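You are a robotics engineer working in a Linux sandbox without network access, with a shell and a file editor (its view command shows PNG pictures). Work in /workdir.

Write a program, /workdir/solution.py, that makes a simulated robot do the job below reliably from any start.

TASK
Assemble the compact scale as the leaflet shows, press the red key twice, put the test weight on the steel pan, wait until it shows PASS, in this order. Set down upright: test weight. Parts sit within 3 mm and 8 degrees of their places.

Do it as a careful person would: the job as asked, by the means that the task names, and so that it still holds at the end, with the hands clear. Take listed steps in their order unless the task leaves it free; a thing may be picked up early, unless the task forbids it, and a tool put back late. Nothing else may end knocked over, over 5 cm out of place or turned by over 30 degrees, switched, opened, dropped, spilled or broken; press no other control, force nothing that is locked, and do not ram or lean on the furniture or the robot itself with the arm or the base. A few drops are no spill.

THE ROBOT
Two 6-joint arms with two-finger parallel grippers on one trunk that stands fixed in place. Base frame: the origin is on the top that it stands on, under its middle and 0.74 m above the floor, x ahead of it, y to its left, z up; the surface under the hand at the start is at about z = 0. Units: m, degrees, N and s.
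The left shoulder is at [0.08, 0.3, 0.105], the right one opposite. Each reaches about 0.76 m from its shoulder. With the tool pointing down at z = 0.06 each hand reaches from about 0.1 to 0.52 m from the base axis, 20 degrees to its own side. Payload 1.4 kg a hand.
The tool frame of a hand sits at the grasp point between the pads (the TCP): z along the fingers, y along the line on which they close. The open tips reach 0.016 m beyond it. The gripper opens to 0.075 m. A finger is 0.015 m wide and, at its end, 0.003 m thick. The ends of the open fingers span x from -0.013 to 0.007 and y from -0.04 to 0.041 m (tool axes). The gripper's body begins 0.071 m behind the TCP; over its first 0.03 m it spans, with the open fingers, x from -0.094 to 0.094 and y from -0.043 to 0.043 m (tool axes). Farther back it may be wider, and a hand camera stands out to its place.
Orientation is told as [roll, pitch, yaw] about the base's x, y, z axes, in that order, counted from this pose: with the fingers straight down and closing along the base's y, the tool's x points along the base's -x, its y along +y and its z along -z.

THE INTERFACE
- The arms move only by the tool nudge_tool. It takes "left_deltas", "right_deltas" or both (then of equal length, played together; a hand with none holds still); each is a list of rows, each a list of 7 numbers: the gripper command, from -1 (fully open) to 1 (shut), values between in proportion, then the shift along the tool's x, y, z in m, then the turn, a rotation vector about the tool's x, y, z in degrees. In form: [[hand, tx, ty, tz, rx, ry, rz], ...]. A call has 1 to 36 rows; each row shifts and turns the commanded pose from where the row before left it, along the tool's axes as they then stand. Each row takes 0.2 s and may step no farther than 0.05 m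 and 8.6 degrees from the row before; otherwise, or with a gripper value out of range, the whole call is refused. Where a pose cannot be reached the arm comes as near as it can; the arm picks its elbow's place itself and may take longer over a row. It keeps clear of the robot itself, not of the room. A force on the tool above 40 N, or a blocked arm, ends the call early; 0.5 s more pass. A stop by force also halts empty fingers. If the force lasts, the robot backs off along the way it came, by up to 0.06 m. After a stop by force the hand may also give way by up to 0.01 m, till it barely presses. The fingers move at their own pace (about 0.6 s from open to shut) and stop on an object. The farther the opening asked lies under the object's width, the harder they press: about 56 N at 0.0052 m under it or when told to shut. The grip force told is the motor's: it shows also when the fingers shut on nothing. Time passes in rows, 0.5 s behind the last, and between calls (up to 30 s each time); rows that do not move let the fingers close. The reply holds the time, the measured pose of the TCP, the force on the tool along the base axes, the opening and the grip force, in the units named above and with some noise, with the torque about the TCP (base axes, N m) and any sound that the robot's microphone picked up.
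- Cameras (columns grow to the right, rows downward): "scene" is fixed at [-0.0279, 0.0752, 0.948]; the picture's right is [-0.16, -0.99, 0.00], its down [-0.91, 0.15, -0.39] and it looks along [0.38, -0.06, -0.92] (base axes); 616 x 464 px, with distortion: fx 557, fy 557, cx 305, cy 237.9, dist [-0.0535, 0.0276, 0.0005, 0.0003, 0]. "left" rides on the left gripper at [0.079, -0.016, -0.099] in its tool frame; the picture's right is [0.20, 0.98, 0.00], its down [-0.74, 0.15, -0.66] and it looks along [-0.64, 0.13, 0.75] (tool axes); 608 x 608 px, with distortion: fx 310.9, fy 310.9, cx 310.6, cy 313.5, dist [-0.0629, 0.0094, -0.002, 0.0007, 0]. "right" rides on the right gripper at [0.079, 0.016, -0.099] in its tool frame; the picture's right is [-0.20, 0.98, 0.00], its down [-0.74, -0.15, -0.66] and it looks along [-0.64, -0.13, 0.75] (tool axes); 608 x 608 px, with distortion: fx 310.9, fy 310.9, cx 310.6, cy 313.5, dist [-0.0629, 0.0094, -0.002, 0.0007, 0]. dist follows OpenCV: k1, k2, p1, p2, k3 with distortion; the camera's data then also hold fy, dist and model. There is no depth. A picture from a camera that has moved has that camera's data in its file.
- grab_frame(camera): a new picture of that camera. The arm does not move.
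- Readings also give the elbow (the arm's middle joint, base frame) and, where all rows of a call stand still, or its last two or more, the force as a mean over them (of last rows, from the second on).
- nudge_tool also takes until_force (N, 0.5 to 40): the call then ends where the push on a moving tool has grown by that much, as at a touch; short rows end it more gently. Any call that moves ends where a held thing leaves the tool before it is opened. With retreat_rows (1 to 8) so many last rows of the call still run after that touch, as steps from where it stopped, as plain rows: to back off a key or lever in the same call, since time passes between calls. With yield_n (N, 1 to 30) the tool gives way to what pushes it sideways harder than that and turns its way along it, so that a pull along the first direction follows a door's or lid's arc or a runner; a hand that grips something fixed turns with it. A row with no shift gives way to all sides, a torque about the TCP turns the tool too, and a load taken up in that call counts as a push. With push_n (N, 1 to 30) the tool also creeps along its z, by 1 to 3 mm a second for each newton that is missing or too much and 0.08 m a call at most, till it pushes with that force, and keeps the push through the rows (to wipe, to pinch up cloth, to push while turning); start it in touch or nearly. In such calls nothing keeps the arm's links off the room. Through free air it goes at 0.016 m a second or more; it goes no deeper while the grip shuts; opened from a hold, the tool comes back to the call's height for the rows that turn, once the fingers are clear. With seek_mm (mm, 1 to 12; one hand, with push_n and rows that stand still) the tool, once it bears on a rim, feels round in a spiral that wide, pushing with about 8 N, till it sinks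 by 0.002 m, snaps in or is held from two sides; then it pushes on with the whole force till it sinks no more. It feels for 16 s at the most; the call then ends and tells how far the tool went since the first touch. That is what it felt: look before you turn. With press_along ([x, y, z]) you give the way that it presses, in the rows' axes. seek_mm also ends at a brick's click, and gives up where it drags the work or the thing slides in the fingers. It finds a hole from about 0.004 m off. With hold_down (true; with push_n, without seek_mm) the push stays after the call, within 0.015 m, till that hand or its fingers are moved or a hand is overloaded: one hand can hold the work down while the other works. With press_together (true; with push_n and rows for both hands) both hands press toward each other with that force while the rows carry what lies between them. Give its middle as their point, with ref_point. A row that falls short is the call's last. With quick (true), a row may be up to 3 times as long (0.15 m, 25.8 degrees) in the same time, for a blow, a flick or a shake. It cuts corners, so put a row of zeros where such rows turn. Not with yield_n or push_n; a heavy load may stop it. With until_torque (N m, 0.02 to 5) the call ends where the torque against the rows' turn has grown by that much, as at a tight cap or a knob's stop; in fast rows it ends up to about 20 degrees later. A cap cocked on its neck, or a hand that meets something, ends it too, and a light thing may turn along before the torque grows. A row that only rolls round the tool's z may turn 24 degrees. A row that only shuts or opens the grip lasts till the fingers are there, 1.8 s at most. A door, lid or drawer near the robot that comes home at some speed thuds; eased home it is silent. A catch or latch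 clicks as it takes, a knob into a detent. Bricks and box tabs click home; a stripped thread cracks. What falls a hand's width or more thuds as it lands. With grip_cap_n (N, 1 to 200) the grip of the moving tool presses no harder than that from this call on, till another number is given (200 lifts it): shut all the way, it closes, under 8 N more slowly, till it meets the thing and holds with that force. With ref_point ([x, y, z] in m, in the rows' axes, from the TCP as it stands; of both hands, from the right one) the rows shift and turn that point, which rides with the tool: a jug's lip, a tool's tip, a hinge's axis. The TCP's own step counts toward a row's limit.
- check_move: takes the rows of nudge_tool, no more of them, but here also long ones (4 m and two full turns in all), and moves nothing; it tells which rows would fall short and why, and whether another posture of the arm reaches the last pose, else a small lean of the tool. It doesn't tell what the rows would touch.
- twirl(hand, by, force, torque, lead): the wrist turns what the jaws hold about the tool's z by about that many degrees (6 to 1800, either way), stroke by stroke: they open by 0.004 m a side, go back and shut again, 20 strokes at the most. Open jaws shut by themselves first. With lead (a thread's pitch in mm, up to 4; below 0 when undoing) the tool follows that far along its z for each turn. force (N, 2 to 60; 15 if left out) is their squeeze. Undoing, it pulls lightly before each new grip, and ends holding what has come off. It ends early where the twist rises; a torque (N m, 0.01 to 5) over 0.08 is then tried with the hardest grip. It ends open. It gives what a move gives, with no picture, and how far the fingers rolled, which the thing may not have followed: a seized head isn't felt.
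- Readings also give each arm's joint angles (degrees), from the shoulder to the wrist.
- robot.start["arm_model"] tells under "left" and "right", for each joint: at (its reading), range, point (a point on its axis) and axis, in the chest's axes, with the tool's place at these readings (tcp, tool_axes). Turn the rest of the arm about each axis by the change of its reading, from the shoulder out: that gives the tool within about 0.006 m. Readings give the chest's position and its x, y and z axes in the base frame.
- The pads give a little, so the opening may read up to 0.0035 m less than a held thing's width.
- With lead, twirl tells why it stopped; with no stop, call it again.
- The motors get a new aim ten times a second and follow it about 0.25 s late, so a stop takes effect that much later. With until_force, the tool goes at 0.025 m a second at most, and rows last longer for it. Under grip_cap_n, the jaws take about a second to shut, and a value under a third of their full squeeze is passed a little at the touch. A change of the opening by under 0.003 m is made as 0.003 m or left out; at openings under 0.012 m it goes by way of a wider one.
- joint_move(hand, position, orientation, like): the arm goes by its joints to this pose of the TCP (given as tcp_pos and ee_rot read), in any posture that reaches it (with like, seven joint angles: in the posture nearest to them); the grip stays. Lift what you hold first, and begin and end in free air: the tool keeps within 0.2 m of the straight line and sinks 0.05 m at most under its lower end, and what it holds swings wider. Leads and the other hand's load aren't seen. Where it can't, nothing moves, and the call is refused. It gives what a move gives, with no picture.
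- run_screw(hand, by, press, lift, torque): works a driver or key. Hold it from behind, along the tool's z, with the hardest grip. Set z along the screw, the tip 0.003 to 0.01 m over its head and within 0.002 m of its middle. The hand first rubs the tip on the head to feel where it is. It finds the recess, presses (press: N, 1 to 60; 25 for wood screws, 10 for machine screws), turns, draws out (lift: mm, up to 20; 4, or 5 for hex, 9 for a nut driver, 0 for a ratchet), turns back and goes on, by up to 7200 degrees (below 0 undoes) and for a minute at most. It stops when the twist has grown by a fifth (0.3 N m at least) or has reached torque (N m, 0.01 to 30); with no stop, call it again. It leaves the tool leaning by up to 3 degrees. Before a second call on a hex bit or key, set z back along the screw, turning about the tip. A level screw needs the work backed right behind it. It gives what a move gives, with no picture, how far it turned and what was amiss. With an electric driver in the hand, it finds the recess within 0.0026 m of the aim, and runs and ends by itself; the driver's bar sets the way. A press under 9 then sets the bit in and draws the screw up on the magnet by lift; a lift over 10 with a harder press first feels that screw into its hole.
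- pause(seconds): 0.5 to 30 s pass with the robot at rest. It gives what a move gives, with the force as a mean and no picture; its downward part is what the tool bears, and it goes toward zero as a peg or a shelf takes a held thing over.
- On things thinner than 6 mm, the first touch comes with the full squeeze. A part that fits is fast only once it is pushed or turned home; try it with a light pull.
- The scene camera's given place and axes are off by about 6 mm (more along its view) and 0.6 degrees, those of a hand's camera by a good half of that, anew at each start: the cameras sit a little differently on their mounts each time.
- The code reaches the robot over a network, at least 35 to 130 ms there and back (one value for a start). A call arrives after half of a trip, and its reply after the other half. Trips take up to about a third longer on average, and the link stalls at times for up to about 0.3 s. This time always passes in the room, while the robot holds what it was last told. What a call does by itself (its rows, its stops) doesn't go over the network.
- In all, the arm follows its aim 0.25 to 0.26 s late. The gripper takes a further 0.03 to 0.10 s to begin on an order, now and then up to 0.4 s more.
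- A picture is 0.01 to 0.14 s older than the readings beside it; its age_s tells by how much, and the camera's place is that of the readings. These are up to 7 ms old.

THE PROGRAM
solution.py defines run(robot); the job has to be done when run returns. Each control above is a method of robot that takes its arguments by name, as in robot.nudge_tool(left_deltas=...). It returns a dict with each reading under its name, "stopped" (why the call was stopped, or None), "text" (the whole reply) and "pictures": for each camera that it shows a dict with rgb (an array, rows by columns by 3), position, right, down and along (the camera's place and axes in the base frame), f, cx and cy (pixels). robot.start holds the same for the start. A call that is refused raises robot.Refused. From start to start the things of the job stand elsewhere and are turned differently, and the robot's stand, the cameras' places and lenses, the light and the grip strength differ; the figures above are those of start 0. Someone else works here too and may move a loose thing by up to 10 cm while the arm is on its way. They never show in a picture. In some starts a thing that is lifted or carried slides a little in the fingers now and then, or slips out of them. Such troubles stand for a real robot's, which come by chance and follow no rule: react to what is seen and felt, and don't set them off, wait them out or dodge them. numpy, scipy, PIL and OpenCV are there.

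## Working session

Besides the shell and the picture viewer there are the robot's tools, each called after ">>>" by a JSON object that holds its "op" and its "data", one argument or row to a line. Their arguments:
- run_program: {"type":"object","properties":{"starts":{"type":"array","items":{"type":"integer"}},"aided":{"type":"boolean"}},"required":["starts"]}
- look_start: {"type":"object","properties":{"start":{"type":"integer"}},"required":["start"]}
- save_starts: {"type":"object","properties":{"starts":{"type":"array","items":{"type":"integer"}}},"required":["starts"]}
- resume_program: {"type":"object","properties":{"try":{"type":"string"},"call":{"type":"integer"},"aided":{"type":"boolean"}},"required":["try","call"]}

Start 0 reads:
t: 0.0
left_tcp_pos: [0.3921, 0.2963, 0.1139]
left_ee_rot: [-0.3, 2.4, 0.0]
left_ft_force: [-0.5, -0.1, 0.6]
left_moment: [0.0, 0.02, -0.01]
left_width: 0.075
left_grasp_force: 0.2
left_joint angles: [0.4, 25.6, 0.0, 76.1, 80.7, 89.7, 0.5]
left_elbow: [0.1942, 0.2988, 0.3429]
right_tcp_pos: [0.3994, -0.2969, 0.1187]
right_ee_rot: [0.3, 1.6, 0.2]
right_ft_force: [-0.9, 0.0, 0.0]
right_moment: [0.0, -0.03, 0.01]
right_width: 0.075
right_grasp_force: 0.0
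right_joint angles: [0.3, 26.6, 0.0, 73.4, 81.6, 89.7, 0.1]
right_elbow: [0.1981, -0.2991, 0.3408]
chest position: [-0.0001, -0.0001, 0.1051]
chest axes: [[1.0, 0.0, 0.0], [0.0, 1.0, 0.0], [0.0, 0.0, 1.0]]
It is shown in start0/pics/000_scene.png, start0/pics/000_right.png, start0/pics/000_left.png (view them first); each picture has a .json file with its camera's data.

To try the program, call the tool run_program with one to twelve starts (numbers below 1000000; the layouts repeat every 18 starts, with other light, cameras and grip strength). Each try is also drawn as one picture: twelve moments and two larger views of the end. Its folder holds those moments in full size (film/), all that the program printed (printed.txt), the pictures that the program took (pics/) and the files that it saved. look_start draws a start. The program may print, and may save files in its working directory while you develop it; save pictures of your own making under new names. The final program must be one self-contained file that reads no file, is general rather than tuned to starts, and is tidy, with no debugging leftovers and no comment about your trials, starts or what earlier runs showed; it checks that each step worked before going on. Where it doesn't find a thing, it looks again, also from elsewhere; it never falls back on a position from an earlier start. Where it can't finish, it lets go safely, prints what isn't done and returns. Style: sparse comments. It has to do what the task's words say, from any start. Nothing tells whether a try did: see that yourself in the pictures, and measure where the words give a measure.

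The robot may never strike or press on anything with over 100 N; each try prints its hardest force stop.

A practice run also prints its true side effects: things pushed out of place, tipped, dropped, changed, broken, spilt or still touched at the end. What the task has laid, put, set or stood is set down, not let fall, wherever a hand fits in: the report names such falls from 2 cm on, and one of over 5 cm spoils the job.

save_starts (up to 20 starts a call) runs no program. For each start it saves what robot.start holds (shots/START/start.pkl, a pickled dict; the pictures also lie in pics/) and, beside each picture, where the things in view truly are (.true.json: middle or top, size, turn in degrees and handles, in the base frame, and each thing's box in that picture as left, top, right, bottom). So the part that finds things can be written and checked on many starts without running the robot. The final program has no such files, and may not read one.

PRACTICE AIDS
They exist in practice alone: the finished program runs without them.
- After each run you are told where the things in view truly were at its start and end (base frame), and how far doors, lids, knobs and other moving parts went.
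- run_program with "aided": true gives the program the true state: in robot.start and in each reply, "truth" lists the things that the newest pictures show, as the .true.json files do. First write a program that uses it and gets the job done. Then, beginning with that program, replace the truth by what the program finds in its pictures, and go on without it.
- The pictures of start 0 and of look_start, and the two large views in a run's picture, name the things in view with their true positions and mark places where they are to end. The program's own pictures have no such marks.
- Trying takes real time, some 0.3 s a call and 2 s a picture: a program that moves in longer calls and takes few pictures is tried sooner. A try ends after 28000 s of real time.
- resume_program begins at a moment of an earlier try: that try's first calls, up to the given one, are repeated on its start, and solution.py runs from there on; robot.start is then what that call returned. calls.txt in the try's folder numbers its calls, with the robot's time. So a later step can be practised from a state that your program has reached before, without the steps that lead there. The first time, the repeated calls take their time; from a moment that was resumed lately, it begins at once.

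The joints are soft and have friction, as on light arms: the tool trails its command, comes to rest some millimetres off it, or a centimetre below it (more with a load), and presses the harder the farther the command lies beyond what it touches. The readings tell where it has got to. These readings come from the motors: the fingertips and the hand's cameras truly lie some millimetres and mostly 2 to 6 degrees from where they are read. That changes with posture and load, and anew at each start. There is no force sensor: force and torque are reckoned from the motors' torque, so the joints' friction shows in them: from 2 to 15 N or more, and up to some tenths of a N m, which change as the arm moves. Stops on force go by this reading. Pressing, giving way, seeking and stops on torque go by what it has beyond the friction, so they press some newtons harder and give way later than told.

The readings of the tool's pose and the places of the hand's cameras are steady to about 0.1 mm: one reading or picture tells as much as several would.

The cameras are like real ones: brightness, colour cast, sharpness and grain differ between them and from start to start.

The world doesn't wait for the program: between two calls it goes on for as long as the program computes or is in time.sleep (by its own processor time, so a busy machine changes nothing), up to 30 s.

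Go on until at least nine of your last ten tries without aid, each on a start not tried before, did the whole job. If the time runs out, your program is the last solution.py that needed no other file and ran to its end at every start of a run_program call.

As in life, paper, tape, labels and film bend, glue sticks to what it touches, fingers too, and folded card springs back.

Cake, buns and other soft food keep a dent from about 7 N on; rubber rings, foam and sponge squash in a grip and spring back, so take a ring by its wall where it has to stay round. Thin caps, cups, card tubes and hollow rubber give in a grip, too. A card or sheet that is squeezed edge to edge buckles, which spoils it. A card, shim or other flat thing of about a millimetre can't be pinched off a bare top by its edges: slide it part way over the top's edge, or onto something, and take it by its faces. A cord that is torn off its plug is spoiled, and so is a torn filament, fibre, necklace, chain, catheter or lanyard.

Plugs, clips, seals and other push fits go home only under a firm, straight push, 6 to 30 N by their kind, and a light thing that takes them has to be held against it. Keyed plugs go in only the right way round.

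```bash
cd /workdir; ls -laR . | head -50; cat start0/pics/*.json; nproc; free -g; python3 -c "import numpy, scipy, cv2, sys; print(numpy.__version__, scipy.__version__, cv2.__version__, sys.version)"
```

```text
.:
total 16
drwxr-xr-x  4 agent agent 4096 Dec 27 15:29 .
drwxr-xr-x 22 root  root  4096 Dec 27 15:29 ..
drwxr-xr-x  2 agent agent 4096 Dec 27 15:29 pics
drwxr-xr-x  3 agent agent 4096 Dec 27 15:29 start0

./pics:
total 8
drwxr-xr-x 2 agent agent 4096 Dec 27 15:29 .
drwxr-xr-x 4 agent agent 4096 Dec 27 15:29 ..

./start0:
total 12
drwxr-xr-x 3 agent agent 4096 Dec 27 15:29 .
drwxr-xr-x 4 agent agent 4096 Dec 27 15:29 ..
drwxr-xr-x 2 agent agent 4096 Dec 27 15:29 pics

./start0/pics:
total 1292
drwxr-xr-x 2 agent agent   4096 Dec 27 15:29 .
drwxr-xr-x 3 agent agent   4096 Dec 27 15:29 ..
-rw-r--r-- 1 agent agent    276 Jan  1  1970 000_left.json
-rw-r--r-- 1 agent agent 365804 Jan  1  1970 000_left.png
-rw-r--r-- 1 agent agent    274 Jan  1  1970 000_right.json
-rw-r--r-- 1 agent agent 521515 Jan  1  1970 000_right.png
-rw-r--r-- 1 agent agent    276 Jan  1  1970 000_scene.json
-rw-r--r-- 1 agent agent 406236 Jan  1  1970 000_scene.png
{"position": [0.3176, 0.2803, 0.2172], "right": [-0.2024, 0.9792, 0.0023], "down": [0.7643, 0.1565, 0.6255], "along": [0.6123, 0.1284, -0.7802], "f": 310.9, "cx": 310.6, "cy": 313.5, "fy": 310.9, "dist": [-0.0629, 0.0094, -0.002, 0.0007, 0], "model": "radial", "age_s": 0.027}{"position": [0.3235, -0.2808, 0.2209], "right": [0.2, 0.9798, 0.0002], "down": [0.7559, -0.1545, 0.6363], "along": [0.6234, -0.127, -0.7715], "f": 310.9, "cx": 310.6, "cy": 313.5, "fy": 310.9, "dist": [-0.0629, 0.0094, -0.002, 0.0007, 0], "model": "radial", "age_s": 0.034}{"position": [-0.0279, 0.0752, 0.948], "right": [-0.1613, -0.9869, 0.0], "down": [-0.9108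, 0.1489, -0.385], "along": [0.3799, -0.0621, -0.9229], "f": 557.0, "cx": 305.0, "cy": 237.9, "fy": 557.0, "dist": [-0.0535, 0.0276, 0.0005, 0.0003, 0], "model": "radial", "age_s": 0.042}2
               total        used        free      shared  buff/cache   available
Mem:               3           0           3           0           0           3
Swap:              0           0           0
2.3.5 1.16.1 4.12.0 3.13.15 (main, Aug  5 2026, 12:25:43) [GCC 15.3.0]
```

View /workdir/start0/pics/000_scene.png

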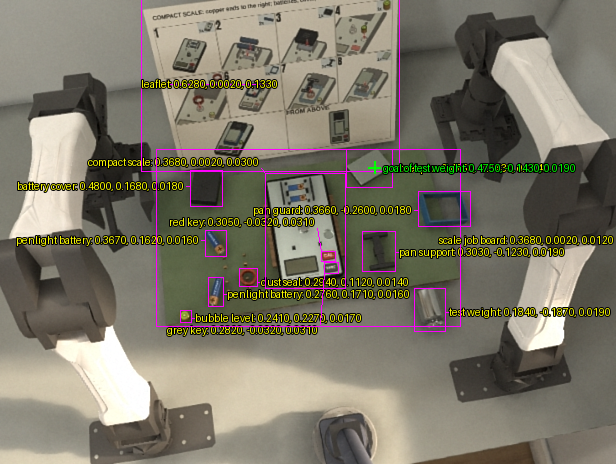

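View /workdir/start0/pics/000_right.png

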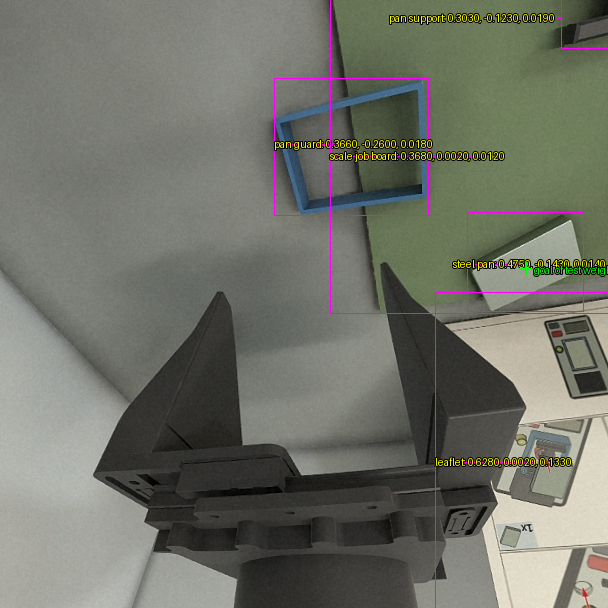

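View /workdir/start0/pics/000_left.png

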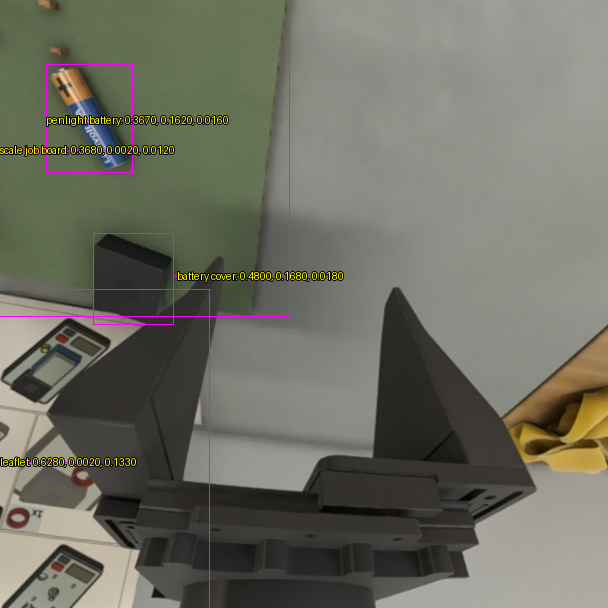

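>>> {"op": "save_starts", "data": {
  "starts": [0,1,2,3,4,5,6,7,8,9,10,11,12,13,14,15,16,17]
}}

```text
shots/0: start.pkl, pics/000_scene.true.json, pics/000_right.true.json, pics/000_left.true.json
shots/1: start.pkl, pics/000_scene.true.json, pics/000_right.true.json, pics/000_left.true.json
shots/2: start.pkl, pics/000_scene.true.json, pics/000_right.true.json, pics/000_left.true.json
shots/3: start.pkl, pics/000_scene.true.json, pics/000_right.true.json, pics/000_left.true.json
shots/4: start.pkl, pics/000_scene.true.json, pics/000_right.true.json, pics/000_left.true.json
shots/5: start.pkl, pics/000_scene.true.json, pics/000_right.true.json, pics/000_left.true.json
shots/6: start.pkl, pics/000_scene.true.json, pics/000_right.true.json, pics/000_left.true.json
shots/7: start.pkl, pics/000_scene.true.json, pics/000_right.true.json, pics/000_left.true.json
shots/8: start.pkl, pics/000_scene.true.json, pics/000_right.true.json, pics/000_left.true.json
shots/9: start.pkl, pics/000_scene.true.json, pics/000_right.true.json, pics/000_left.true.json
shots/10: start.pkl, pics/000_scene.true.json, pics/000_right.true.json, pics/000_left.true.json
shots/11: start.pkl, pics/000_scene.true.json, pics/000_right.true.json, pics/000_left.true.json
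shots/12: start.pkl, pics/000_scene.true.json, pics/000_right.true.json, pics/000_left.true.json
shots/13: start.pkl, pics/000_scene.true.json, pics/000_right.true.json, pics/000_left.true.json
shots/14: start.pkl, pics/000_scene.true.json, pics/000_right.true.json, pics/000_left.true.json
shots/15: start.pkl, pics/000_scene.true.json, pics/000_right.true.json, pics/000_left.true.json
shots/16: start.pkl, pics/000_scene.true.json, pics/000_right.true.json, pics/000_left.true.json
shots/17: start.pkl, pics/000_scene.true.json, pics/000_right.true.json, pics/000_left.true.json
```

```bash
cd /workdir; ls -R shots/0; cat shots/0/pics/000_scene.true.json; python3 -c "
import pickle
s=pickle.load(open('shots/0/start.pkl','rb'))
for k,v in s.items():
    if k=='pictures':
        for c,p in v.items(): print(c,{a:(b if a!='rgb' else b.shape) for a,b in p.items()})
    else: print(k,':',v)
"
```

```text
shots/0:
pics
start.pkl

shots/0/pics:
000_left.json
000_left.png
000_left.true.json
000_right.json
000_right.png
000_right.true.json
000_scene.json
000_scene.png
000_scene.true.json
{"time_s": 0.0, "things": [{"name": "dust seal", "centre": [0.294, 0.112, 0.014], "size": [0.03, 0.03, 0.009], "yaw": -132.0, "tilt": 0, "foot_top_z": [0.009, 0.018], "box": [239, 268, 257, 286]}, {"name": "steel pan", "centre": [0.475, -0.143, 0.014], "size": [0.049, 0.072, 0.01], "yaw": 24.0, "tilt": 0, "foot_top_z": [0.009, 0.019], "box": [346, 149, 392, 187]}, {"name": "pan guard", "centre": [0.366, -0.26, 0.018], "size": [0.06, 0.083, 0.018], "yaw": 0.0, "tilt": 13, "foot_top_z": [0.0, 0.036], "box": [418, 191, 470, 226]}, {"name": "penlight battery", "centre": [0.276, 0.171, 0.016], "size": [0.05, 0.014, 0.014], "yaw": 159.0, "tilt": 0, "foot_top_z": [0.009, 0.023], "box": [208, 277, 223, 306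]}, {"name": "penlight battery", "centre": [0.367, 0.162, 0.016], "size": [0.05, 0.014, 0.014], "yaw": -155.0, "tilt": 0, "foot_top_z": [0.009, 0.023], "box": [205, 230, 226, 256]}, {"name": "battery cover", "centre": [0.48, 0.168, 0.018], "size": [0.063, 0.049, 0.018], "yaw": 166.0, "tilt": 0, "foot_top_z": [0.009, 0.027], "box": [190, 170, 222, 206]}, {"name": "bubble level", "centre": [0.241, 0.227, 0.017], "size": [0.016, 0.016, 0.015], "yaw": 112.0, "tilt": 0, "foot_top_z": [0.009, 0.024], "box": [180, 310, 191, 322]}, {"name": "pan support", "centre": [0.303, -0.123, 0.019], "size": [0.044, 0.067, 0.014], "yaw": -90.0, "tilt": 0, "foot_top_z": [0.012, 0.026], "box": [362, 231, 395, 271]}, {"name": "red key", "centre": [0.305, -0.032, 0.031], "handles": [[0.305, -0.032, 0.034]], "moves": "slides", "axis": [0.0, 0.0, -1.0], "now": -0.0, "shut_open": [0.0, 0.002], "box": [321, 251, 335, 261]}, {"name": "test weight", "centre": [0.184, -0.187, 0.019], "size": [0.038, 0.038, 0.066], "yaw": -88.0, "tilt": 90, "foot_top_z": [-0.005, 0.043], "box": [414, 288, 445, 331]}, {"name": "steel pan", "top": [0.475, -0.143, 0.019], "size": [0.049, 0.072], "yaw": 24.0}, {"name": "compact scale", "centre": [0.368, 0.002, 0.03], "size": [0.114, 0.206, 0.041], "yaw": -90.0, "tilt": 0, "foot_top_z": [0.009, 0.05], "box": [265, 173, 345, 288]}, {"name": "grey key", "centre": [0.282, -0.032, 0.031], "handles": [[0.282, -0.032, 0.034]], "moves": "slides", "axis": [0.0, 0.0, -1.0], "now": -0.0, "shut_open": [0.0, 0.002], "box": [324, 262, 338, 273]}, {"name": "scale job board", "centre": [0.368, 0.002, 0.012], "size": [0.52, 0.27, 0.023], "yaw": -90.0, "tilt": 0, "foot_top_z": [0.0, 0.023], "box": [156, 149, 460, 326]}, {"name": "leaflet", "centre": [0.628, 0.002, 0.133], "size": [0.42, 0.193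, 0.265], "yaw": -90.0, "tilt": 0, "foot_top_z": [0.0, 0.265], "box": [141, -3, 399, 171]}]}stopped : None
text : t: 0.0
left_tcp_pos: [0.3921, 0.2963, 0.1139]
left_ee_rot: [-0.3, 2.4, 0.0]
left_ft_force: [-0.5, -0.1, 0.6]
left_moment: [0.0, 0.02, -0.01]
left_width: 0.075
left_grasp_force: 0.2
left_joint angles: [0.4, 25.6, 0.0, 76.1, 80.7, 89.7, 0.5]
left_elbow: [0.1942, 0.2988, 0.3429]
right_tcp_pos: [0.3994, -0.2969, 0.1187]
right_ee_rot: [0.3, 1.6, 0.2]
right_ft_force: [-0.9, 0.0, 0.0]
right_moment: [0.0, -0.03, 0.01]
right_width: 0.075
right_grasp_force: 0.0
right_joint angles: [0.3, 26.6, 0.0, 73.4, 81.6, 89.7, 0.1]
right_elbow: [0.1981, -0.2991, 0.3408]
chest position: [-0.0001, -0.0001, 0.1051]
chest axes: [[1.0, 0.0, 0.0], [0.0, 1.0, 0.0], [0.0, 0.0, 1.0]]
t : 0.0
left_tcp_pos : [0.3921, 0.2963, 0.1139]
left_ee_rot : [-0.3, 2.4, 0.0]
left_ft_force : [-0.5, -0.1, 0.6]
left_moment : [0.0, 0.02, -0.01]
left_width : 0.075
left_grasp_force : 0.2
left_joint angles : [0.4, 25.6, 0.0, 76.1, 80.7, 89.7, 0.5]
left_elbow : [0.1942, 0.2988, 0.3429]
right_tcp_pos : [0.3994, -0.2969, 0.1187]
right_ee_rot : [0.3, 1.6, 0.2]
right_ft_force : [-0.9, 0.0, 0.0]
right_moment : [0.0, -0.03, 0.01]
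right_width : 0.075
right_grasp_force : 0.0
right_joint angles : [0.3, 26.6, 0.0, 73.4, 81.6, 89.7, 0.1]
right_elbow : [0.1981, -0.2991, 0.3408]
chest position : [-0.0001, -0.0001, 0.1051]
chest axes : [[1.0, 0.0, 0.0], [0.0, 1.0, 0.0], [0.0, 0.0, 1.0]]
scene {'position': array([-0.0279,  0.0752,  0.948 ]), 'right': array([-0.1613, -0.9869,  0.    ]), 'down': array([-0.9108,  0.1489, -0.385 ]), 'along': array([ 0.3799, -0.0621, -0.9229]), 'f': 557.0, 'cx': 305.0, 'cy': 237.9, 'fy': 557.0, 'dist': array([-0.0535,  0.0276,  0.0005,  0.0003,  0.    ]), 'model': 'radial', 'age_s': 0.042, 'rgb': (464, 616, 3)}
right {'position': array([ 0.3235, -0.2808,  0.2209]), 'right': array([2.000e-01, 9.798e-01, 2.000e-04]), 'down': array([ 0.7559, -0.1545,  0.6363]), 'along': array([ 0.6234, -0.127 , -0.7715]), 'f': 310.9, 'cx': 310.6, 'cy': 313.5, 'fy': 310.9, 'dist': array([-0.0629,  0.0094, -0.002 ,  0.0007,  0.    ]), 'model': 'radial', 'age_s': 0.034, 'rgb': (608, 608, 3)}
left {'position': array([0.3176, 0.2803, 0.2172]), 'right': array([-0.2024,  0.9792,  0.0023]), 'down': array([0.7643, 0.1565, 0.6255]), 'along': array([ 0.6123,  0.1284, -0.7802]), 'f': 310.9, 'cx': 310.6, 'cy': 313.5, 'fy': 310.9, 'dist': array([-0.0629,  0.0094, -0.002 ,  0.0007,  0.    ]), 'model': 'radial', 'age_s': 0.027, 'rgb': (608, 608, 3)}
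arm_model : {'left': {'at': [0.41, 25.58, 0.0, 76.07, 80.7, 89.67, 0.45], 'range': [[-148.0, 173.0], [-88.0, 118.0], [0.0, 0.0], [2.0, 175.0], [-88.0, 88.0], [2.0, 178.0], [-118.0, 118.0]], 'point': [[0.06, 0.3, -0.0409], [0.08, 0.2998, 0.0], [0.08, 0.2998, 0.0], [0.194, 0.299, 0.2382], [0.4461, 0.2972, 0.2474], [0.4825, 0.297, 0.1719], [0.4416, 0.297, 0.1382]], 'axis': [[0.0, 0.0, -1.0], [0.0072, 1.0, 0.0], [0.0, 0.0, 0.0], [0.0072, 1.0, 0.0], [0.0072, 1.0, 0.0], [0.9991, -0.0072, -0.0411], [0.0411, 0.0055, 0.9991]], 'slides': [False, False, False, False, False, False, False], 'tcp': [0.3922, 0.2963, 0.0091], 'tool_axes': [[-0.9992, -0.0007, 0.0412], [-0.0009, 1.0, -0.0055], [-0.0411, -0.0055, -0.9991]]}, 'right': {'at': [0.35, 26.57, 0.0, 73.38, 81.61, 89.66, 0.11], 'range': [[-148.0, 173.0], [-88.0, 118.0], [0.0, 0.0], [2.0, 175.0], [-88.0, 88.0], [2.0, 178.0], [-118.0, 118.0]], 'point': [[0.06, -0.3, -0.0409], [0.08, -0.2999, 0.0], [0.08, -0.2999, 0.0], [0.1981, -0.2991, 0.2362], [0.4498, -0.2976, 0.2529], [0.4872, -0.2974, 0.1779], [0.4468, -0.2974, 0.1437]], 'axis': [[0.0, 0.0, 1.0], [-0.0061, 1.0, 0.0], [0.0, 0.0, 0.0], [-0.0061, 1.0, 0.0], [-0.0061, 1.0, 0.0], [-0.9996, -0.0061, 0.0272], [-0.0273, 0.0058, -0.9996]], 'slides': [False, False, False, False, False, False, False], 'tcp': [0.3992, -0.2969, 0.0139], 'tool_axes': [[-0.9996, -0.0041, 0.0272], [-0.004, 1.0, 0.0059], [-0.0273, 0.0058, -0.9996]]}}
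```

```bash
cd /workdir; mkdir -p v; python3 -c "
from PIL import Image
ims=[Image.open(f'shots/{i}/pics/000_scene.png').convert('RGB') for i in range(18)]
print([i.size for i in ims])
for k in range(3):
    W=Image.new('RGB',(616*3,464*2))
    for j in range(6):
        W.paste(ims[k*6+j],((j%3)*616,(j//3)*464))
    W.save(f'v/m{k}.png')
ims[0].crop((130,0,420,180)).resize((1740,1080),Image.LANCZOS).save('v/leaf0.png')
"
```

```text
[(616, 464), (616, 464), (616, 464), (616, 464), (616, 464), (616, 464), (616, 464), (616, 464), (616, 464), (616, 464), (616, 464), (616, 464), (616, 464), (616, 464), (616, 464), (616, 464), (616, 464), (616, 464)]
```

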